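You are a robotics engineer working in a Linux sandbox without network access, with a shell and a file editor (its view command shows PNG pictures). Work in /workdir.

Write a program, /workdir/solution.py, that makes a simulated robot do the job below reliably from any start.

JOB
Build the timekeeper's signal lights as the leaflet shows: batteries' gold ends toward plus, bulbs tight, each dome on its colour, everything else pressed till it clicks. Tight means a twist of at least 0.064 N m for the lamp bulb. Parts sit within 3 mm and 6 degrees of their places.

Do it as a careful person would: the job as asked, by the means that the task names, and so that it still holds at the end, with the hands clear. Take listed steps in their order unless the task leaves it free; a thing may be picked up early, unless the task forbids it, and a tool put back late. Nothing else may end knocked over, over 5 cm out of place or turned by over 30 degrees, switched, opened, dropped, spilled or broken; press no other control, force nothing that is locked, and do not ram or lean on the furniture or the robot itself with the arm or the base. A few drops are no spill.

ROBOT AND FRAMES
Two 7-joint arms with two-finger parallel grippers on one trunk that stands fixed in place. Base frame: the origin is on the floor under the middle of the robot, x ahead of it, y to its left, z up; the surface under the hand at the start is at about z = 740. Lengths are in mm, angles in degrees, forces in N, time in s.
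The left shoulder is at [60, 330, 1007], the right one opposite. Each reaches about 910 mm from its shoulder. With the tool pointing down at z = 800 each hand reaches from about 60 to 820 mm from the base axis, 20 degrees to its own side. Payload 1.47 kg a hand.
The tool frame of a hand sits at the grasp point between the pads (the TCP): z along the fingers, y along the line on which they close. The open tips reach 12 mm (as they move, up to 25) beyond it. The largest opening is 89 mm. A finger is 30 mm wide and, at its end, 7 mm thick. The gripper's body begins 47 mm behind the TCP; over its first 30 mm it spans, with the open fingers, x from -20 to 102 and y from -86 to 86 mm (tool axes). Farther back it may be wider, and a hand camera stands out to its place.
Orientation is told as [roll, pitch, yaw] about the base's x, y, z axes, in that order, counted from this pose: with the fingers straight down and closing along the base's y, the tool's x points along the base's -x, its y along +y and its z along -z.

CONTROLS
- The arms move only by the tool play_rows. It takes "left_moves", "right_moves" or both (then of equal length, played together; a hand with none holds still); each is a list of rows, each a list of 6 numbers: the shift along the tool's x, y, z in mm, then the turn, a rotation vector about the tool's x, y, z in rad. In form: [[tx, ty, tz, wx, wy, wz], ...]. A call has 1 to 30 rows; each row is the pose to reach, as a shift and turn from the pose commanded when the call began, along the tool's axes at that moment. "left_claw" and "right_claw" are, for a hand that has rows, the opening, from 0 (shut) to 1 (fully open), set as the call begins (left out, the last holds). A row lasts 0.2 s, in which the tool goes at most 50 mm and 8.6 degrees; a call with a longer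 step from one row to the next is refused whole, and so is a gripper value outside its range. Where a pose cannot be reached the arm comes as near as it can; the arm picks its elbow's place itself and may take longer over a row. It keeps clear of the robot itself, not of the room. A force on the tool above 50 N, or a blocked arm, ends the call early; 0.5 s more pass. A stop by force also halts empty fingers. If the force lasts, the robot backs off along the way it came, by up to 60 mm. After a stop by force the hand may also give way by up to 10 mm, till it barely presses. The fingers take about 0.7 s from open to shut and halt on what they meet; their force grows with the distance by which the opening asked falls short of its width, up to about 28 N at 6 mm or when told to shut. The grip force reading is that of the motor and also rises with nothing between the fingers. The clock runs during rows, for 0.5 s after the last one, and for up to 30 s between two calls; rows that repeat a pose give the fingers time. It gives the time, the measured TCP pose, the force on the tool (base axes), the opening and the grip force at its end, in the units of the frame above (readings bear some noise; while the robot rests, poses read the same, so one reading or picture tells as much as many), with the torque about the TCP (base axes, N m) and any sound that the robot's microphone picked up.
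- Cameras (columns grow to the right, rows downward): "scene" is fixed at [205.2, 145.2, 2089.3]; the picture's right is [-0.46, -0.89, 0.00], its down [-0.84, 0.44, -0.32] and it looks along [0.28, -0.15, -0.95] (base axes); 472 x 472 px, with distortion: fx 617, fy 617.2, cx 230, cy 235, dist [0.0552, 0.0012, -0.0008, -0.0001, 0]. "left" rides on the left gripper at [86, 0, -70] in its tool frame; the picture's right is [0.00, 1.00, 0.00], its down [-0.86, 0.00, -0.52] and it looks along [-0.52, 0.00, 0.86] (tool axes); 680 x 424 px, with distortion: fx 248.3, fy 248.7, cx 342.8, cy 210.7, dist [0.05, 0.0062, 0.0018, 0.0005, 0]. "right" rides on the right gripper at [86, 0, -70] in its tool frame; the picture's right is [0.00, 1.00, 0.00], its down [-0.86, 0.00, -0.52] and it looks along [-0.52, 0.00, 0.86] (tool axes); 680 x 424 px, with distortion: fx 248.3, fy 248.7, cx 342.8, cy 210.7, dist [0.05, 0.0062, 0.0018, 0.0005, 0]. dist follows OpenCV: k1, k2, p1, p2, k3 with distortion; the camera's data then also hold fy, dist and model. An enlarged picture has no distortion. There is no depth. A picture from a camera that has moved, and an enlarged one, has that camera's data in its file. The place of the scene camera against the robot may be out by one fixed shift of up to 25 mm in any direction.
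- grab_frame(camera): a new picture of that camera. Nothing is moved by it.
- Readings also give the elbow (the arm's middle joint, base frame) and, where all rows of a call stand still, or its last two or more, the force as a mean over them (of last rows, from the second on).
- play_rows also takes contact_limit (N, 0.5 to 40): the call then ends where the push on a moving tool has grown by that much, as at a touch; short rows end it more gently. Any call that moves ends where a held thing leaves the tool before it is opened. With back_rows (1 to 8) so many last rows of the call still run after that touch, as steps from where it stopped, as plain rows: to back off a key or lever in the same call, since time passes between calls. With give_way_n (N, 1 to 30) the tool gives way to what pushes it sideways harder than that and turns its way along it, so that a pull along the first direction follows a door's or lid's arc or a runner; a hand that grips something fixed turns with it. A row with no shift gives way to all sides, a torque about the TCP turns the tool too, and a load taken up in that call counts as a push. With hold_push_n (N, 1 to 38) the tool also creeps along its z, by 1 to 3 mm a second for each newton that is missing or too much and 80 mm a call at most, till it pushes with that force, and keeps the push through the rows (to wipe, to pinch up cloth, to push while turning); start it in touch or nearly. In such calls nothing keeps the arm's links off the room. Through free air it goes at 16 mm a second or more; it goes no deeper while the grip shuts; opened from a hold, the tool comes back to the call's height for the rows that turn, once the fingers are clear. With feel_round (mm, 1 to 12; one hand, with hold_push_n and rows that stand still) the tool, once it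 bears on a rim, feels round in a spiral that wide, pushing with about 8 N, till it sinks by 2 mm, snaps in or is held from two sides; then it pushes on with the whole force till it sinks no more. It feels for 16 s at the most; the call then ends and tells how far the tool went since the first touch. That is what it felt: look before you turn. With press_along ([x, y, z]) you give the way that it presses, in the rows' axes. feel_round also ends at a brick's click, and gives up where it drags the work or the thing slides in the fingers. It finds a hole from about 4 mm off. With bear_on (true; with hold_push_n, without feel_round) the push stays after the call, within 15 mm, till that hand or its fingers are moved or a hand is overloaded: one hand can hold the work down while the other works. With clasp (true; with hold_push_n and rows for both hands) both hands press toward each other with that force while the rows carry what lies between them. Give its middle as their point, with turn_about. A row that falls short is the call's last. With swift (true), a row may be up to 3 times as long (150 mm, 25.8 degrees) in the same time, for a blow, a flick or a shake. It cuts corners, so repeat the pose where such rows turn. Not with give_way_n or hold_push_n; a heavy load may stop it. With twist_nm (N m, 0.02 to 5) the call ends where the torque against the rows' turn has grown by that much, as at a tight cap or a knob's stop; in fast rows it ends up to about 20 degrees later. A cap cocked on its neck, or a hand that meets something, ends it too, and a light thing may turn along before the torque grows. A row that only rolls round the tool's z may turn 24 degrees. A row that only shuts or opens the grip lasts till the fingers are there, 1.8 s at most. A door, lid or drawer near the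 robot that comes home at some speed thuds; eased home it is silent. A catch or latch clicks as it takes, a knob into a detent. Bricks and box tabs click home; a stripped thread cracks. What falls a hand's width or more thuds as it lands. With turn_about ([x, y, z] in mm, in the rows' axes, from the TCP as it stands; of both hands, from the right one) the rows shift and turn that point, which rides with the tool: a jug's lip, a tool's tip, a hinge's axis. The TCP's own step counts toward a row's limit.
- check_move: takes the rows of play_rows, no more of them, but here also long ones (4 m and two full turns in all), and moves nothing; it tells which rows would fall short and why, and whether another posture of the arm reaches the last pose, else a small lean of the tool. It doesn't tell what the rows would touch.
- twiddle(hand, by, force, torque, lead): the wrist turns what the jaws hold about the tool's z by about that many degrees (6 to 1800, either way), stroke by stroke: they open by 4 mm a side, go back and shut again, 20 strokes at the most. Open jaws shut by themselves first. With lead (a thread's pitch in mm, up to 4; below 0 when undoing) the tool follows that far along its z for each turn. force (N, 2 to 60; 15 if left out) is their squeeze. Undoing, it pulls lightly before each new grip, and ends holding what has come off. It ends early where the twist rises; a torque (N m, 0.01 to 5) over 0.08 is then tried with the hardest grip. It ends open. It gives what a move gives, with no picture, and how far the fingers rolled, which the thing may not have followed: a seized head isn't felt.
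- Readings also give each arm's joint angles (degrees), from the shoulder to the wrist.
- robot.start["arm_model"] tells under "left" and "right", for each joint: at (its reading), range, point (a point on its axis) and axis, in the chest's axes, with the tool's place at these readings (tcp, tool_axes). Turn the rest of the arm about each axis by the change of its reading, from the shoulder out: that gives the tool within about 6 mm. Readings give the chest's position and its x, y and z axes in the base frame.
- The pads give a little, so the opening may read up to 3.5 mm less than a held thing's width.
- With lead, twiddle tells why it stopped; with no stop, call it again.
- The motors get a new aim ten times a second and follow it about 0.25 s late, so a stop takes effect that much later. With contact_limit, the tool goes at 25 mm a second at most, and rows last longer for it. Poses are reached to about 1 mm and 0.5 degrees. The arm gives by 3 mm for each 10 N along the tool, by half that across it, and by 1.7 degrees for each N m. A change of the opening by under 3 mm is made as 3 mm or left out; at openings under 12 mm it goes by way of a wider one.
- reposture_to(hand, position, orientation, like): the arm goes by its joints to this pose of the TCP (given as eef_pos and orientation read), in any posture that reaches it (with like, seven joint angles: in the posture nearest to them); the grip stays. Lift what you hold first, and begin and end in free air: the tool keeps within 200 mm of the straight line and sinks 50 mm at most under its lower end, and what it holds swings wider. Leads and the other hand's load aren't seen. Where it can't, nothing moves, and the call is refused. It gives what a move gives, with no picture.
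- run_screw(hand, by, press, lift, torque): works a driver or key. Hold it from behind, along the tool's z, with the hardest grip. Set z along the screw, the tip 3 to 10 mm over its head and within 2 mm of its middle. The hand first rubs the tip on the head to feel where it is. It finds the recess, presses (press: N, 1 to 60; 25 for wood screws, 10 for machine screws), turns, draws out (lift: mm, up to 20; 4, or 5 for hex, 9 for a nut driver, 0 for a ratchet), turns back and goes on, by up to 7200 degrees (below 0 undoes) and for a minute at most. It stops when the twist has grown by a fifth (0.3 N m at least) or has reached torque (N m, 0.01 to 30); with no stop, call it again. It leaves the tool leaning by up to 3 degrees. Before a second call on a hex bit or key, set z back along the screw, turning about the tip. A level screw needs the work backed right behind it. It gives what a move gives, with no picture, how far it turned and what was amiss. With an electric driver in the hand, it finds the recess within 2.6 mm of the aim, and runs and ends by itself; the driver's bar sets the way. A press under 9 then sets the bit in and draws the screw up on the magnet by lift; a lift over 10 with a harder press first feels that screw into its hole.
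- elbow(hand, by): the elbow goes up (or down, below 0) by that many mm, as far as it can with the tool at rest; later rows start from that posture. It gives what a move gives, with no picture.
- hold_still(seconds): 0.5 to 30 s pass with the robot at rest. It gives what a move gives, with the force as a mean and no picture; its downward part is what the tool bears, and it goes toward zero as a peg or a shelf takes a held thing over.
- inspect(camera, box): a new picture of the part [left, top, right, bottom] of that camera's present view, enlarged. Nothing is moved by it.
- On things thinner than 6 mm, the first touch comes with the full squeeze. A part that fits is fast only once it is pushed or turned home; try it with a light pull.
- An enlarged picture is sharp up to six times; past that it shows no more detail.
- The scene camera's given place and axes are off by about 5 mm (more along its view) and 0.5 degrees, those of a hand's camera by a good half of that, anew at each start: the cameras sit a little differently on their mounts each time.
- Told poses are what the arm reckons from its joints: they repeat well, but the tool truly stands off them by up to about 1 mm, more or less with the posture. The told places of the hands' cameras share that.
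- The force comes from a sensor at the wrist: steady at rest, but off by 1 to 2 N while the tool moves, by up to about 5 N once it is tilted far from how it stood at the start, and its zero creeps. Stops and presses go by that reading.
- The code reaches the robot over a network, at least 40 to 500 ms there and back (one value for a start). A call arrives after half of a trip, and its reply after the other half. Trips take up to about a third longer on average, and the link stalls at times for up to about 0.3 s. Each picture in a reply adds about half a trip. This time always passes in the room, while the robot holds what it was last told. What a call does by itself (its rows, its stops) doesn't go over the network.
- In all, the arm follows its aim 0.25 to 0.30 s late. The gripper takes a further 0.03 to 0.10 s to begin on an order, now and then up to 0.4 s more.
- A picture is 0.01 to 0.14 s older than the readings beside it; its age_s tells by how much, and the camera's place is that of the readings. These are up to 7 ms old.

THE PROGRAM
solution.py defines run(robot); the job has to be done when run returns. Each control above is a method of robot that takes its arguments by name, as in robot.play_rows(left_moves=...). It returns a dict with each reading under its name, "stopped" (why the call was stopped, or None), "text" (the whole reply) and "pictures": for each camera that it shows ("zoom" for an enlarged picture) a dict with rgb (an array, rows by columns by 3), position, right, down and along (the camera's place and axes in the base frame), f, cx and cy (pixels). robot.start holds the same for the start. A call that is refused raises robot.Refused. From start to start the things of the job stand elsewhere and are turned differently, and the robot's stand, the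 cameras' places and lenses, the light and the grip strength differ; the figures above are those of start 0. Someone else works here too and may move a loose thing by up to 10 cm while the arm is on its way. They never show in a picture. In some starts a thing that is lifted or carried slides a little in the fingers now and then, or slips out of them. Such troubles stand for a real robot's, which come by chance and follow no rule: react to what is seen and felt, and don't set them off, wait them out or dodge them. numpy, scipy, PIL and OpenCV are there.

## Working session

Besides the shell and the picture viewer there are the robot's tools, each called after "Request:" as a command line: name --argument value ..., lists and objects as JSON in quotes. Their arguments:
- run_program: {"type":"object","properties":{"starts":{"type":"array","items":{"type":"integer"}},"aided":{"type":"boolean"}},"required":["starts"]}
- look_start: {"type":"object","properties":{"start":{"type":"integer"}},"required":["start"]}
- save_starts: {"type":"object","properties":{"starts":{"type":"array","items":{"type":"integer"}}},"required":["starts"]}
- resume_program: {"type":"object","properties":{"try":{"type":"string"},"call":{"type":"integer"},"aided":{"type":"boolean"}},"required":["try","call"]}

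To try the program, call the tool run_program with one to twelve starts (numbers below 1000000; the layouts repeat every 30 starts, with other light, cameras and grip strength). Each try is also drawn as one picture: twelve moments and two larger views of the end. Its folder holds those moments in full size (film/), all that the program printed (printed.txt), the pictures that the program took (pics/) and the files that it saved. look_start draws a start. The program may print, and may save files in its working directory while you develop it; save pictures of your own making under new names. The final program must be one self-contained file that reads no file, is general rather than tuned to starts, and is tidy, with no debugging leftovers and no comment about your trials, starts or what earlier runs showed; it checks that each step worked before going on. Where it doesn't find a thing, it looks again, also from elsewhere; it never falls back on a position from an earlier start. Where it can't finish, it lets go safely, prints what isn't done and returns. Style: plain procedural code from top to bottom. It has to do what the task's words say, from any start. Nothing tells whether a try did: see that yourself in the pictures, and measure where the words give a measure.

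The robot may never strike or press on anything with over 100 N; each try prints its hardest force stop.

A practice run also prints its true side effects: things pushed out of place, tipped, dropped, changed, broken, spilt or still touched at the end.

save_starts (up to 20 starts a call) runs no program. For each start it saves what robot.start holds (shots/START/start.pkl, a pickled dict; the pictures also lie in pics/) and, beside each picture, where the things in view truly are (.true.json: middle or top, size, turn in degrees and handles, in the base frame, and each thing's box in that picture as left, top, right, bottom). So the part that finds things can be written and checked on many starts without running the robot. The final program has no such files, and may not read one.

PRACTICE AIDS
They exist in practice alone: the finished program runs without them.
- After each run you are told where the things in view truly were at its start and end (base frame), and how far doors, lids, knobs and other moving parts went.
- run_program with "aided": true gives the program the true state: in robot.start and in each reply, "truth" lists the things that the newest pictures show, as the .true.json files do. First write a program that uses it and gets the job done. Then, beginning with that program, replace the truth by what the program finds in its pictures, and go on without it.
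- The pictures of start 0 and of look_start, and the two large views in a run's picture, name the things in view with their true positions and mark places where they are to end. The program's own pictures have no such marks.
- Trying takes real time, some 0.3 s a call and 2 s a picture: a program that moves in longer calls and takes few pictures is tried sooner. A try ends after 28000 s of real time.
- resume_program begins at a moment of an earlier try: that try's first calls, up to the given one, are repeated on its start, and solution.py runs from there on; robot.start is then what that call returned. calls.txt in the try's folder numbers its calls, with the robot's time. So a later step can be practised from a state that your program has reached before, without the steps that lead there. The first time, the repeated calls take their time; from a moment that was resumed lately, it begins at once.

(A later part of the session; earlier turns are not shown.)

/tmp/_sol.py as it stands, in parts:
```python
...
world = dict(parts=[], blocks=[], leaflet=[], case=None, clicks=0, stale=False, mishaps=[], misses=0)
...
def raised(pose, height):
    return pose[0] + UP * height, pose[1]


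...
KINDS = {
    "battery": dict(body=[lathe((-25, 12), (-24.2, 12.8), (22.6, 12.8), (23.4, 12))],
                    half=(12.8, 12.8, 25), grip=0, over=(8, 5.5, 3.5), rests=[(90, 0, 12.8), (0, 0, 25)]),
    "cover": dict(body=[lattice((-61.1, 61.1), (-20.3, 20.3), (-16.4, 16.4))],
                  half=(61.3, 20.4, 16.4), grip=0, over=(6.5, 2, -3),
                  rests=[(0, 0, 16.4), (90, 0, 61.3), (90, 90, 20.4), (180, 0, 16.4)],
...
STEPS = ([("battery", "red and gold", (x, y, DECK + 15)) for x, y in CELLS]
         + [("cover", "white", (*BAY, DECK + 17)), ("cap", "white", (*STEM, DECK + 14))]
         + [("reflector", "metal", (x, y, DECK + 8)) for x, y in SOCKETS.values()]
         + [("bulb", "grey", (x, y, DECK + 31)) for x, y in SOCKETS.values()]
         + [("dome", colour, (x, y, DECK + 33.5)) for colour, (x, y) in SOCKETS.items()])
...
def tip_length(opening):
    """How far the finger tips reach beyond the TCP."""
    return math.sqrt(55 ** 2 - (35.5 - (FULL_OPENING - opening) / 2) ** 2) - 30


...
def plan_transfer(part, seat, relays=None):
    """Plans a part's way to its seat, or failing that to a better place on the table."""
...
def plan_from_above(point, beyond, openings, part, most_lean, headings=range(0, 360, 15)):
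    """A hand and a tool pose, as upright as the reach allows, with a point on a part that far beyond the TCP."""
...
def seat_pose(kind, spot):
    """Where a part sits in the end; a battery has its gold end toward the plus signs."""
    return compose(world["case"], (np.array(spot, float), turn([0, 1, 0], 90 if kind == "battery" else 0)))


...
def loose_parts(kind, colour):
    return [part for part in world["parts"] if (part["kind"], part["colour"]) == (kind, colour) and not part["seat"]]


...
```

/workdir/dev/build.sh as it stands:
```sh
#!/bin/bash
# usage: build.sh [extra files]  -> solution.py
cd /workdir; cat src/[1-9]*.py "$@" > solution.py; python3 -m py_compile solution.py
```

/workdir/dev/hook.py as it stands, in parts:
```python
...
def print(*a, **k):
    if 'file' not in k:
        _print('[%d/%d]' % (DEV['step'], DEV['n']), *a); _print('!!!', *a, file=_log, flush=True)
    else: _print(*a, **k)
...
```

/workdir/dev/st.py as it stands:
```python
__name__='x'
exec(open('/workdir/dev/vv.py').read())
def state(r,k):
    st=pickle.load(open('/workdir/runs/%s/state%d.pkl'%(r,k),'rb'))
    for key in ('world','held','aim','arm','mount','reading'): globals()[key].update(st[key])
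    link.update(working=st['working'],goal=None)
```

```bash
cd /workdir; cat > dev/b_plan.py <<'EOF'
exec(open('/workdir/dev/st.py').read())
from multiprocessing import Pool
def one(r):
    global room_on_way
    out=[]; new=room_on_way
    for k in range(13):
        if not os.path.exists('/workdir/runs/%s/state%d.pkl'%(r,k)): continue
        state(r,k); world['mishaps']=[]; kind,col,spot=STEPS[k]; res=[]
        for fn in (room_for_hand,new):
            room_on_way=fn; t0=time.time()
            res.append(min([plan_transfer(p,seat_pose(kind,spot))['cost'] for p in loose_parts(kind,col)] or [0]))
            if kind!='reflector':
                part=dict(kind=kind,pose=seat_pose(kind,spot)); ht=KINDS[kind]['half'][1 if kind=='battery' else 2]
                try: plan_from_above(raised(part['pose'],24)[0],0,(28,42),part,4) if kind=='bulb' else plan_from_above(raised(part['pose'],ht)[0],tip_length(0),[0],part,16)
                except Setback: res[-1]=-1
        if not abs(res[0]-res[1])<8 and res[0]!=res[1] or res[1]<0: out.append((k,kind,*np.round(res).tolist()))
    room_on_way=new
    return r,out
R=sorted(os.path.dirname(f).split('/')[-1] for f in glob.glob('/workdir/runs/02[0136]_*/state0.pkl')+glob.glob('/workdir/runs/018_*/state0.pkl'))
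import sys; sys.modules['x']=sys.modules['__main__']
with Pool(2) as p:
    for r,o in p.imap(one,R):
        if o: print(r,o,flush=True)
print(len(R))
EOF
time python3 dev/b_plan.py
```

```text
Still running in the background as job /tmp/bash_jobs.1000/2805d58d16a3 (pid 10045)./workdir/dev/b_plan.py:16: RuntimeWarning: invalid value encountered in scalar subtract
  if not abs(res[0]-res[1])<8 and res[0]!=res[1] or res[1]<0: out.append((k,kind,*np.round(res).tolist()))
/workdir/dev/b_plan.py:16: RuntimeWarning: invalid value encountered in scalar subtract
  if not abs(res[0]-res[1])<8 and res[0]!=res[1] or res[1]<0: out.append((k,kind,*np.round(res).tolist()))
```

```bash
cat /tmp/bash_jobs.1000/2805d58d16a3/stdout; cd /workdir; cat > /tmp/x.py <<'EOF'
EOF
dev/build.sh dev/hook.py
```

```text
026_start6 [(12, 'dome', 72.0, 87.0)]
41
```

Request:
run_program --starts '[32,38,1056,1030,1087,1091,1065,1054]' --aided true

```text
start 32: the program ran to its end; ended at 1075 s after 506 calls; force stops 0; side effects: none; picture: runs/032_start32/film.png
truly, at the start (base frame, mm): signal case middle [573.0, 133.0, 769.0], turned -90.0 degrees; lamp reflector middle [385.0, -41.0, 748.0], turned -87.0 degrees; lamp reflector middle [579.0, -271.0, 748.0], turned 75.0 degrees; lamp reflector middle [675.0, -198.0, 748.0], turned 174.0 degrees; thick battery middle [431.0, 161.0, 753.0], turned 88.0 degrees; thick battery middle [630.0, 318.0, 756.0], turned -179.0 degrees; battery cover middle [494.0, 471.0, 756.0], turned -168.0 degrees; lamp bulb middle [418.0, 71.0, 752.0], turned 130.0 degrees; lamp bulb middle [580.0, -140.0, 752.0], turned 35.0 degrees; lamp bulb middle [727.0, -78.0, 752.0], turned 171.0 degrees; green dome middle [720.0, 155.0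, 767.0], turned -2.0 degrees; amber dome middle [709.0, 57.0, 773.0], turned -165.0 degrees; red dome middle [714.0, 248.0, 767.0], turned 117.0 degrees; button cap middle [380.0, 307.0, 750.0], turned -15.0 degrees; battery rest middle [556.0, 346.0, 745.0], turned -93.0 degrees; bulb holder middle [583.0, -57.0, 750.0], turned -90.0 degrees
truly, at the end (base frame, mm): signal case middle [573.0, 133.0, 769.0], turned -90.0 degrees; lamp reflector middle [607.0, 214.0, 786.0], turned -57.0 degrees; lamp reflector middle [607.0, 133.0, 786.0], turned 146.0 degrees; thick battery middle [529.0, 210.0, 793.0], turned -89.0 degrees; thick battery middle [529.0, 156.0, 793.0], turned -90.0 degrees; battery cover middle [529.0, 183.0, 795.0], turned 90.0 degrees; lamp bulb middle [607.0, 215.0, 809.0], turned 173.0 degrees; lamp bulb middle [607.0, 133.0, 809.0], turned 177.0 degrees; lamp bulb middle [607.0, 51.0, 809.0], turned -35.0 degrees; green dome middle [607.0, 215.0, 812.0], turned 60.0 degrees; amber dome middle [607.0, 133.0, 812.0], turned 102.0 degrees; red dome middle [607.0, 51.0, 812.0], turned -121.0 degrees; button cap middle [529.0, 58.0, 792.0], turned -64.0 degrees; blue club t-shirt middle [438.0, 834.0, 781.0], its own corners (two of the hem, then the upper outer ends) [[302.0, 878.0, 742.0], [438.0, 852.0, 741.0], [352.0, 757.0, 743.0], [368.0, 913.0, 741.0]], the middle of its top edge [578.0, 825.0, 749.0], 13% lying open
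[12/506] end clock 1075 real 1105

start 38: the program ran to its end; ended at 1013 s after 487 calls; force stops 0; side effects: none; picture: runs/032_start38/film.png
truly, at the start (base frame, mm): signal case middle [562.0, 177.0, 769.0], turned -178.0 degrees; lamp reflector middle [619.0, -144.0, 748.0], turned 84.0 degrees; lamp reflector middle [666.0, -214.0, 748.0], turned 80.0 degrees; lamp reflector middle [546.0, -156.0, 748.0], turned -23.0 degrees; thick battery middle [568.0, 62.0, 753.0], turned 170.0 degrees; thick battery middle [696.0, 492.0, 753.0], turned -7.0 degrees; battery cover middle [586.0, 520.0, 756.0], turned -71.0 degrees; lamp bulb middle [760.0, -137.0, 752.0], turned -11.0 degrees; lamp bulb middle [765.0, -55.0, 752.0], turned 131.0 degrees; lamp bulb middle [546.0, -250.0, 752.0], turned 136.0 degrees; green dome middle [434.0, 23.0, 767.0], turned -73.0 degrees; amber dome middle [654.0, 33.0, 767.0], turned 57.0 degrees; red dome middle [795.0, 368.0, 767.0], turned -5.0 degrees; button cap middle [659.0, 417.0, 750.0], turned 75.0 degrees; bulb holder middle [633.0, -57.0, 750.0], turned -90.0 degrees; battery rest middle [598.0, 328.0, 745.0], turned -90.0 degrees
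truly, at the end (base frame, mm): signal case middle [562.0, 176.0, 769.0], turned -178.0 degrees; lamp reflector middle [481.0, 140.0, 786.0], turned -49.0 degrees; lamp reflector middle [563.0, 142.0, 786.0], turned 4.0 degrees; lamp reflector middle [644.0, 144.0, 786.0], turned -7.0 degrees; thick battery middle [638.0, 222.0, 793.0], turned -179.0 degrees; thick battery middle [583.0, 221.0, 793.0], turned -179.0 degrees; battery cover middle [610.0, 222.0, 795.0], turned -179.0 degrees; lamp bulb middle [562.0, 142.0, 809.0], turned 177.0 degrees; lamp bulb middle [644.0, 145.0, 809.0], turned -139.0 degrees; green dome middle [644.0, 145.0, 812.0], turned -73.0 degrees; amber dome middle [562.0, 142.0, 812.0], turned -135.0 degrees; red dome middle [481.0, 140.0, 812.0], turned -124.0 degrees; button cap middle [485.0, 218.0, 792.0], turned 167.0 degrees; blue club t-shirt middle [488.0, 834.0, 781.0], its own corners (two of the hem, then the upper outer ends) [[352.0, 878.0, 742.0], [488.0, 852.0, 741.0], [402.0, 757.0, 743.0], [418.0, 913.0, 741.0]], the middle of its top edge [628.0, 825.0, 749.0], 13% lying open
[12/486] end clock 1013 real 1070

start 1056: the program ran to its end; ended at 2354 s after 1108 calls; force stops 0; side effects: none; picture: runs/032_start1056/film.png
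truly, at the start (base frame, mm): signal case middle [596.0, 138.0, 769.0], turned -92.0 degrees; lamp reflector middle [708.0, -100.0, 748.0], turned 14.0 degrees; lamp reflector middle [439.0, 28.0, 748.0], turned 61.0 degrees; lamp reflector middle [569.0, -151.0, 748.0], turned -124.0 degrees; thick battery middle [428.0, 221.0, 753.0], turned -146.0 degrees; thick battery middle [672.0, 344.0, 753.0], turned -155.0 degrees; battery cover middle [691.0, 454.0, 756.0], turned 134.0 degrees; lamp bulb middle [419.0, -131.0, 752.0], turned -172.0 degrees; lamp bulb middle [534.0, -237.0, 752.0], turned 16.0 degrees; lamp bulb middle [734.0, 20.0, 752.0], turned -67.0 degrees; green dome middle [412.0, 124.0, 767.0], turned 29.0 degrees; amber dome middle [742.0, 115.0, 767.0], turned -104.0 degrees; red dome middle [735.0, 251.0, 767.0], turned 112.0 degrees; button cap middle [457.0, 440.0, 750.0], turned -44.0 degrees; battery rest middle [548.0, 328.0, 745.0], turned -90.0 degrees; bulb holder middle [583.0, -57.0, 750.0], turned -90.0 degrees
truly, at the end (base frame, mm): signal case middle [583.0, 156.0, 769.0], turned -97.0 degrees; lamp reflector middle [608.0, 70.0, 786.0], turned -97.0 degrees; lamp reflector middle [617.0, 152.0, 786.0], turned 70.0 degrees; lamp reflector middle [627.0, 233.0, 786.0], turned -127.0 degrees; thick battery middle [542.0, 184.0, 793.0], turned -97.0 degrees; thick battery middle [549.0, 238.0, 793.0], turned -96.0 degrees; battery cover middle [545.0, 211.0, 796.0], turned 82.0 degrees; lamp bulb middle [617.0, 152.0, 809.0], turned 169.0 degrees; green dome middle [627.0, 233.0, 812.0], turned 68.0 degrees; amber dome middle [617.0, 152.0, 812.0], turned 12.0 degrees; red dome middle [608.0, 70.0, 812.0], turned -127.0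 degrees; button cap middle [531.0, 86.0, 792.0], turned 141.0 degrees; blue club t-shirt middle [438.0, 834.0, 781.0], its own corners (two of the hem, then the upper outer ends) [[302.0, 878.0, 742.0], [438.0, 852.0, 741.0], [352.0, 757.0, 743.0], [368.0, 913.0, 741.0]], the middle of its top edge [578.0, 825.0, 749.0], 13% lying open
[9/341] Setback: the bulb did not show in its seat
[9/412] Setback: the bulb is not where it was
[9/481] Setback: the bulb is not where it was
[9/564] Setback: the bulb is not where it was
[9/652] Setback: the bulb is not where it was
[9/737] Setback: the bulb is not where it was
[9/814] Setback: the bulb is not where it was
[9/875] Setback: the bulb is not where it was
[12/1107] end clock 2354 real 2313

start 1030: the program ran to its end; ended at 1160 s after 520 calls; force stops 0; side effects: none; picture: runs/032_start1030/film.png
truly, at the start (base frame, mm): signal case middle [590.0, 42.0, 769.0], turned -91.0 degrees; lamp reflector middle [788.0, -304.0, 748.0], turned 94.0 degrees; lamp reflector middle [552.0, -323.0, 748.0], turned -147.0 degrees; lamp reflector middle [727.0, -173.0, 748.0], turned 110.0 degrees; thick battery middle [409.0, 249.0, 753.0], turned -39.0 degrees; thick battery middle [412.0, 22.0, 753.0], turned 55.0 degrees; battery cover middle [628.0, 326.0, 756.0], turned -9.0 degrees; lamp bulb middle [421.0, -86.0, 752.0], turned 20.0 degrees; lamp bulb middle [439.0, -165.0, 752.0], turned 74.0 degrees; lamp bulb middle [603.0, -237.0, 752.0], turned 47.0 degrees; green dome middle [740.0, 11.0, 767.0], turned 13.0 degrees; amber dome middle [743.0, 154.0, 767.0], turned -94.0 degrees; red dome middle [370.0, 145.0, 767.0], turned 16.0 degrees; button cap middle [513.0, 338.0, 750.0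], turned 145.0 degrees; bulb holder middle [583.0, -157.0, 750.0], turned -90.0 degrees; battery rest middle [548.0, 228.0, 745.0], turned -90.0 degrees
truly, at the end (base frame, mm): signal case middle [588.0, 43.0, 769.0], turned -91.0 degrees; lamp reflector middle [624.0, 124.0, 786.0], turned 139.0 degrees; lamp reflector middle [622.0, 41.0, 786.0], turned 36.0 degrees; thick battery middle [544.0, 66.0, 793.0], turned -91.0 degrees; thick battery middle [545.0, 120.0, 793.0], turned -90.0 degrees; battery cover middle [545.0, 93.0, 795.0], turned -91.0 degrees; lamp bulb middle [621.0, -40.0, 809.0], turned -128.0 degrees; lamp bulb middle [622.0, 42.0, 809.0], turned -142.0 degrees; lamp bulb middle [623.0, 124.0, 809.0], turned -128.0 degrees; green dome middle [623.0, 124.0, 812.0], turned 58.0 degrees; amber dome middle [622.0, 42.0, 812.0], turned -106.0 degrees; red dome middle [621.0, -40.0, 812.0], turned -151.0 degrees; button cap middle [543.0, -32.0, 792.0], turned 55.0 degrees; blue club t-shirt middle [438.0, 734.0, 781.0], its own corners (two of the hem, then the upper outer ends) [[302.0, 778.0, 742.0], [438.0, 752.0, 741.0], [352.0, 657.0, 743.0], [368.0, 813.0, 741.0]], the middle of its top edge [578.0, 725.0, 749.0], 13% lying open
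[12/514] end clock 1160 real 1341

start 1087: the program ran to its end; ended at 1133 s after 520 calls; force stops 0; side effects: none; picture: runs/032_start1087/film.png
truly, at the start (base frame, mm): signal case middle [598.0, 1.0, 769.0], turned -90.0 degrees; lamp reflector middle [393.0, -304.0, 748.0], turned 87.0 degrees; lamp reflector middle [457.0, -46.0, 748.0], turned 101.0 degrees; lamp reflector middle [780.0, -356.0, 748.0], turned -96.0 degrees; thick battery middle [700.0, 228.0, 753.0], turned 175.0 degrees; thick battery middle [422.0, 155.0, 753.0], turned -126.0 degrees; battery cover middle [719.0, 337.0, 756.0], turned 68.0 degrees; lamp bulb middle [767.0, -182.0, 752.0], turned -128.0 degrees; lamp bulb middle [440.0, 76.0, 752.0], turned 48.0 degrees; lamp bulb middle [693.0, -312.0, 752.0], turned -4.0 degrees; green dome middle [754.0, 151.0, 767.0], turned -29.0 degrees; amber dome middle [464.0, -188.0, 767.0], turned -60.0 degrees; red dome middle [738.0, -86.0, 767.0], turned -167.0 degrees; button cap middle [427.0, 296.0, 750.0], turned -100.0 degrees; battery rest middle [598.0, 178.0, 745.0], turned -90.0 degrees; bulb holder middle [633.0, -207.0, 750.0], turned -90.0 degrees
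truly, at the end (base frame, mm): signal case middle [597.0, 1.0, 769.0], turned -90.0 degrees; lamp reflector middle [631.0, 1.0, 786.0], turned -43.0 degrees; lamp reflector middle [631.0, 82.0, 786.0], turned -6.0 degrees; lamp reflector middle [631.0, -81.0, 786.0], turned 160.0 degrees; thick battery middle [553.0, 79.0, 793.0], turned -91.0 degrees; thick battery middle [553.0, 24.0, 793.0], turned -91.0 degrees; battery cover middle [553.0, 52.0, 795.0], turned 89.0 degrees; lamp bulb middle [630.0, -81.0, 809.0], turned -156.0 degrees; lamp bulb middle [631.0, 83.0, 809.0], turned 165.0 degrees; lamp bulb middle [631.0, 1.0, 809.0], turned 112.0 degrees; green dome middle [631.0, 83.0, 812.0], turned 58.0 degrees; amber dome middle [631.0, 1.0, 812.0], turned -167.0 degrees; red dome middle [630.0, -81.0, 812.0], turned -124.0 degrees; button cap middle [552.0, -73.0, 792.0], turned -133.0 degrees; blue club t-shirt middle [488.0, 684.0, 781.0], its own corners (two of the hem, then the upper outer ends) [[352.0, 728.0, 742.0], [488.0, 702.0, 741.0], [402.0, 607.0, 743.0], [418.0, 763.0, 741.0]], the middle of its top edge [628.0, 675.0, 749.0], 13% lying open
[12/519] end clock 1132 real 1193

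start 1091: the program ran to its end; ended at 1215 s after 511 calls; force stops 0; side effects: none; picture: runs/032_start1091/film.png
truly, at the start (base frame, mm): signal case middle [638.0, 43.0, 769.0], turned -91.0 degrees; lamp reflector middle [615.0, -300.0, 748.0], turned 66.0 degrees; lamp reflector middle [709.0, -345.0, 748.0], turned -39.0 degrees; lamp reflector middle [791.0, -86.0, 748.0], turned 129.0 degrees; thick battery middle [544.0, 321.0, 753.0], turned 180.0 degrees; thick battery middle [791.0, 116.0, 753.0], turned 170.0 degrees; battery cover middle [761.0, 315.0, 756.0], turned -27.0 degrees; lamp bulb middle [490.0, -145.0, 752.0], turned 115.0 degrees; lamp bulb middle [382.0, -97.0, 752.0], turned -19.0 degrees; lamp bulb middle [501.0, 118.0, 752.0], turned -89.0 degrees; green dome middle [782.0, -182.0, 767.0], turned 130.0 degrees; amber dome middle [400.0, 18.0, 767.0], turned 64.0 degrees; red dome middle [624.0, 436.0, 767.0], turned 161.0 degrees; button cap middle [470.0, 206.0, 750.0], turned 76.0 degrees; battery rest middle [609.0, 260.0, 745.0], turned -71.0 degrees; bulb holder middle [633.0, -157.0, 750.0], turned -90.0 degrees
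truly, at the end (base frame, mm): signal case middle [637.0, 43.0, 769.0], turned -91.0 degrees; lamp reflector middle [669.0, -40.0, 786.0], turned 107.0 degrees; thick battery middle [595.0, 121.0, 793.0], turned -92.0 degrees; battery cover middle [595.0, 94.0, 795.0], turned -91.0 degrees; lamp bulb middle [673.0, 124.0, 809.0], turned 172.0 degrees; green dome middle [673.0, 124.0, 812.0], turned 172.0 degrees; amber dome middle [671.0, 42.0, 812.0], turned -126.0 degrees; red dome middle [669.0, -40.0, 812.0], turned -136.0 degrees; button cap middle [592.0, -31.0, 792.0], turned 2.0 degrees; blue club t-shirt middle [488.0, 734.0, 781.0], its own corners (two of the hem, then the upper outer ends) [[352.0, 778.0, 742.0], [488.0, 752.0, 741.0], [402.0, 657.0, 743.0], [418.0, 813.0, 741.0]], the middle of its top edge [628.0, 725.0, 749.0], 13% lying open
[3/128] Setback: the cap is not between the fingers
[12/508] end clock 1215 real 1273

start 1065: the program ran to its end; ended at 1162 s after 473 calls; force stops 0; side effects: none; picture: runs/032_start1065/film.png
truly, at the start (base frame, mm): signal case middle [573.0, -67.0, 769.0], turned -90.0 degrees; lamp reflector middle [471.0, -437.0, 748.0], turned -60.0 degrees; lamp reflector middle [448.0, -214.0, 748.0], turned 1.0 degrees; lamp reflector middle [724.0, -55.0, 748.0], turned -128.0 degrees; thick battery middle [467.0, 221.0, 753.0], turned 115.0 degrees; thick battery middle [412.0, -91.0, 753.0], turned -121.0 degrees; battery cover middle [613.0, 306.0, 756.0], turned -6.0 degrees; lamp bulb middle [349.0, -283.0, 752.0], turned -72.0 degrees; lamp bulb middle [289.0, -187.0, 752.0], turned 108.0 degrees; lamp bulb middle [694.0, -377.0, 752.0], turned 175.0 degrees; green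 dome middle [619.0, 220.0, 767.0], turned -31.0 degrees; amber dome middle [722.0, -206.0, 767.0], turned -17.0 degrees; red dome middle [414.0, 58.0, 767.0], turned 140.0 degrees; button cap middle [740.0, 241.0, 750.0], turned 70.0 degrees; bulb holder middle [583.0, -257.0, 750.0], turned -90.0 degrees; battery rest middle [548.0, 128.0, 745.0], turned -90.0 degrees
truly, at the end (base frame, mm): signal case middle [573.0, -68.0, 769.0], turned -90.0 degrees; lamp reflector middle [607.0, -68.0, 786.0], turned 178.0 degrees; lamp reflector middle [606.0, 14.0, 786.0], turned -161.0 degrees; lamp reflector middle [607.0, -150.0, 786.0], turned 158.0 degrees; thick battery middle [529.0, -45.0, 793.0], turned -91.0 degrees; thick battery middle [529.0, 10.0, 793.0], turned -90.0 degrees; battery cover middle [529.0, -18.0, 795.0], turned -90.0 degrees; lamp bulb middle [607.0, -150.0, 809.0], turned 171.0 degrees; lamp bulb middle [607.0, -68.0, 809.0], turned 34.0 degrees; lamp bulb middle [607.0, 14.0, 809.0], turned -48.0 degrees; green dome middle [607.0, 14.0, 812.0], turned 60.0 degrees; amber dome middle [607.0, -68.0, 812.0], turned -37.0 degrees; red dome middle [607.0, -150.0, 812.0], turned -61.0 degrees; button cap middle [529.0, -143.0, 792.0], turned 10.0 degrees; blue club t-shirt middle [438.0, 634.0, 781.0], its own corners (two of the hem, then the upper outer ends) [[302.0, 678.0, 742.0], [438.0, 652.0, 741.0], [352.0, 557.0, 743.0], [368.0, 713.0, 741.0]], the middle of its top edge [578.0, 625.0, 749.0], 13% lying open
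[12/469] end clock 1162 real 1181

start 1054: the program ran to its end; ended at 1211 s after 511 calls; force stops 0; side effects: none; picture: runs/032_start1054/film.png
truly, at the start (base frame, mm): signal case middle [572.0, 19.0, 769.0], turned -92.0 degrees; lamp reflector middle [516.0, -323.0, 748.0], turned 139.0 degrees; lamp reflector middle [480.0, -239.0, 748.0], turned 176.0 degrees; lamp reflector middle [595.0, -341.0, 748.0], turned 66.0 degrees; thick battery middle [363.0, 184.0, 753.0], turned -115.0 degrees; thick battery middle [674.0, 282.0, 753.0], turned 2.0 degrees; battery cover middle [426.0, 422.0, 756.0], turned 147.0 degrees; lamp bulb middle [413.0, -69.0, 752.0], turned 118.0 degrees; lamp bulb middle [383.0, -4.0, 752.0], turned -21.0 degrees; lamp bulb middle [455.0, -97.0, 752.0], turned 94.0 degrees; green dome middle [716.0, 202.0, 767.0], turned 119.0 degrees; amber dome middle [765.0, -228.0, 767.0], turned 172.0 degrees; red dome middle [727.0, 11.0, 767.0], turned 115.0 degrees; button cap middle [358.0, 77.0, 750.0], turned 15.0 degrees; battery rest middle [548.0, 228.0, 745.0], turned -90.0 degrees; bulb holder middle [583.0, -157.0, 750.0], turned -90.0 degrees
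truly, at the end (base frame, mm): signal case middle [572.0, 19.0, 769.0], turned -92.0 degrees; thick battery middle [529.0, 43.0, 793.0], turned -92.0 degrees; thick battery middle [531.0, 97.0, 793.0], turned -93.0 degrees; battery cover middle [530.0, 70.0, 795.0], turned 88.0 degrees; lamp bulb middle [606.0, 17.0, 809.0], turned -139.0 degrees; lamp bulb middle [609.0, 99.0, 809.0], turned -129.0 degrees; lamp bulb middle [603.0, -65.0, 809.0], turned -64.0 degrees; green dome middle [609.0, 99.0, 812.0], turned 42.0 degrees; amber dome middle [606.0, 17.0, 812.0], turned -55.0 degrees; red dome middle [603.0, -65.0, 812.0], turned -168.0 degrees; button cap middle [525.0, -55.0, 792.0], turned 159.0 degrees; blue club t-shirt middle [438.0, 734.0, 781.0], its own corners (two of the hem, then the upper outer ends) [[302.0, 778.0, 742.0], [438.0, 752.0, 741.0], [352.0, 657.0, 743.0], [368.0, 813.0, 741.0]], the middle of its top edge [578.0, 725.0, 749.0], 13% lying open
[12/505] end clock 1210 real 1266
```

```bash
cd /workdir; L=runs/032_start1056/log.txt; grep -E 'CAL|STEP|!!!' $L | cut -c1-200 | sed -n 1,30p | grep -v 'not where'; grep -E 'case ok' $L | awk '{print NR": "$0}' | grep -E 'd\[ *-?[0-9]*[2-9]\.|d\[[^]]* -?[0-9]*[2-9]\.|False' | head; grep -A48 'STEP 9 ' $L | cut -c1-200 | tail -36
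```

```text
  CAL 6 {'left': array([-1.4,  1.3, -1.2,  0.1,  0. ,  0.1]), 'right': array([-0.9, -2.4, -4.7, -0. , -0. , -0. ])} {'left': '[ 86. 103. 113.]', 'right': '[103.  99.  99.]'}
STEP 0 battery red and gold call 32 real 171
STEP 1 battery red and gold call 57 real 220
STEP 2 cover white call 87 real 262
STEP 3 cap white call 120 real 313
STEP 4 reflector metal call 152 real 371
STEP 5 reflector metal call 177 real 413
STEP 6 reflector metal call 202 real 456
STEP 7 bulb grey call 229 real 496
STEP 8 bulb grey call 269 real 608
STEP 9 bulb grey call 305 real 719
!!! Setback: the bulb did not show in its seat
STEP 10 dome green call 978 real 2075
STEP 11 dome amber call 1015 real 2137
STEP 12 dome red call 1066 real 2242
!!! end clock 2354 real 2313
21:     case ok=False d[0. 0.] dyaw 0.00 [-1.9  0.3]
23:     case ok=False d[0. 0.] dyaw 0.00 [-0.1 -0.6]
49:     case ok=True d[-13.1  18.6] dyaw -5.23 [0.1 0.7]
64:     case ok=False d[0. 0.] dyaw 0.00 [-0.2 -1.1]
  #315 702s bring/take play l [ 521.2 -241.8  772.5] F[ 1.3 -0.3  0. ] op 42.0 {'contact_limit': 6}  J57,67,-4,46,-13,61,-102
  #316 704s bring/take play l [ 521.1 -241.7  772.4] F[ 1.5 -0.5  0. ] op 27.9   J57,67,-4,46,-13,61,-102
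  #317 706s bring/take play l [ 521.5 -241.7  822.3] F[ 1.7 -0.4 -0.3] op 27.9   J57,63,-3,45,-13,66,-104
  #318 708s travel_above/travel repo l [ 504.6 -220.4  900.5] F[ 1.5 -0.7 -0.2] op 27.9   J57,49,-3,56,-13,68,-104
  #318+ reposture_to REFUSED it found no way there; nothing moved {'hand': 'left', 'position': [612.6613504581228, 58.75107617834844, 906.1719056543549], 'orientation': [-0.2727528097945644, 59.838043
  #319 710s travel_above/travel repo l [ 575.9 -174.9  870.2] F[ 1.9  0.5 -0.6] op 27.9   J49,37,-5,94,5,15,-56
  #320 712s travel_above/travel repo l [612.1  58.6 905.9] F[ 3.9 -0.2 -0.9] op 27.9   J40,24,-6,132,23,-38,-7
    case ok=True d[ 0.1 -0.4] dyaw 0.16 [-0.6 -1.3]
    fit fit_in_hand bulb d[ 0.9 -0.1  1. ] rot 0.2 edge 0.45 seen 1.00 est-true [ 0.7 -0.2 -1. ] tilt 0
    fit fit_in_hand bulb d[1.2 0.4 1.3] rot 0.2 edge 0.47 seen 1.00 est-true [ 1.9 -1.1 -4.7] tilt 0
    fit fit_in_hand bulb d[1.  0.4 1.2] rot 0.2 edge 0.46 seen 1.00 est-true [ 2.6 -1.3 -8.8] tilt 0
    fit fit_in_hand bulb d[0.7 0.7 0.8] rot 0.1 edge 0.41 seen 1.00 est-true [  3.1  -1.7 -13.7] tilt 0
    fit fit_in_hand bulb d[1.  0.6 0.9] rot 0.2 edge 0.50 seen 1.00 est-true [-0.3 -0.6  3.1] tilt 0
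    fit fit_in_hand bulb d[0.5 0.1 0.9] rot 0.5 edge 0.61 seen 1.00 est-true [ 0.5 -0.3 -1.2] tilt 0
    fit fit_in_hand bulb d[ 1.5 -0.2  1.3] rot 1.8 edge 0.35 seen 1.00 est-true [ 1.4 -0.3 -0.6] tilt 0
    fit fit_in_hand bulb d[-1.7  0.6 -0.1] rot 1.1 edge 0.61 seen 1.00 est-true [-1.6 -0.3 -2.7] tilt 0
    fit fit_in_hand bulb d[ 0.2 -0.8  0.1] rot 0.1 edge 0.34 seen 1.00 est-true [-0.1  0.8 -1.1] tilt 0
    fit fit_in_hand bulb d[0.8 1.1 1.5] rot 1.5 edge 0.74 seen 1.00 est-true [ 2.  -1.8 -7.1] tilt 0
    fit fit_in_hand bulb d[ 1.2 -0.8  1.1] rot 1.4 edge 0.26 seen 1.00 est-true [ 2.5 -0.  -6.6] tilt 0
  #323 715s travel_above/travel repo l [606.6  61.5 908.2] F[ 4.7 -0.4 -0.9] op 27.9   J38,31,-4,134,20,-55,-2
  #324 717s set_in_seat/line_up play l [606.2  61.7 863.1] F[ 4.7 -0.4 -0.7] op 27.9   J37,39,-4,131,18,-60,0
    case ok=True d[0.2 0.2] dyaw 0.14 [-0.4 -1.2]
    fit fit_in_hand bulb d[-0.4  0.4 -0. ] rot 0.2 edge 0.64 seen 1.00 est-true [ 3.1 -2.1 -6.5] tilt 10
    fit fit_in_hand bulb d[1.  0.5 0.2] rot 0.4 edge 0.64 seen 1.00 est-true [ 4.6 -2.7 -9.1] tilt 10
    fit fit_in_hand bulb d[0.2 0.8 0.1] rot 0.1 edge 0.27 seen 1.00 est-true [  5.2  -3.2 -13.7] tilt 10
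    fit fit_in_hand bulb d[-0.4  0.3 -0.5] rot 0.2 edge 0.31 seen 1.00 est-true [  5.7  -2.9 -18.9] tilt 10
    fit fit_in_hand bulb d[-1.3  0.1 -1. ] rot 0.3 edge 0.64 seen 1.00 est-true [ 1.1 -1.3 -3.1] tilt 10
    fit fit_in_hand bulb d[-1.3  0.4 -1.8] rot 0.3 edge 0.62 seen 1.00 est-true [ 1.2 -1.7 -6.7] tilt 10
    fit fit_in_hand bulb d[ 1.1  0.1 -0.1] rot 0.8 edge 0.53 seen 1.00 est-true [ 3.6 -2.  -5. ] tilt 10
    fit fit_in_hand bulb d[-2.3  0.5 -1.9] rot 4.5 edge 0.70 seen 1.00 est-true [ 0.8 -1.6 -7.7] tilt 10
    fit fit_in_hand bulb d[ 0.8 -0.   0.6] rot 2.0 edge 0.43 seen 1.00 est-true [ 4.2 -2.  -5.6] tilt 10
    fit fit_in_hand bulb d[ 0.4  0.7 -2.5] rot 5.8 edge 0.63 seen 1.00 est-true [  2.5  -2.3 -10.7] tilt 10
    fit fit_in_hand bulb d[0.  0.  0.3] rot 0.1 edge 0.44 seen 1.00 est-true [  5.   -2.3 -12. ] tilt 10
  #327 719s set_in_seat/line_up play l [606.2  61.7 863. ] F[ 4.6 -0.5 -0.6] op 27.9   J37,39,-4,131,18,-60,0
  #328 725s bring/set_in_seat play l [606.7  62.5 828.9] F[ 4.7  0.1 -0.2] op 27.9 {'contact_limit': 5} ['stopped in row 25 (left hand): the force on the tool changed by as much as was asked; the comm
    height over -2.6
```

```bash
cd /workdir; ls; wc -l src/*; ls runs | tail -20; cat dev/build.sh
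```

```text
__pycache__
dev
pics
runs
shots
solution.py
src
start0
  150 src/10_core.py
  141 src/20_shapes.py
  152 src/30_motion.py
   88 src/40_camera.py
  189 src/50_outline.py
   63 src/60_case.py
  286 src/70_find.py
  169 src/80_plan.py
  620 src/90_job.py
 1858 total
023_start5
023_start6
024_start12
025_start12
026_start13
026_start31
026_start32
026_start38
026_start47
026_start5
026_start52
026_start6
032_start1030
032_start1054
032_start1056
032_start1065
032_start1087
032_start1091
032_start32
032_start38
#!/bin/bash
# usage: build.sh [extra files]  -> solution.py
cd /workdir; cat src/[1-9]*.py "$@" > solution.py; python3 -m py_compile solution.py
```

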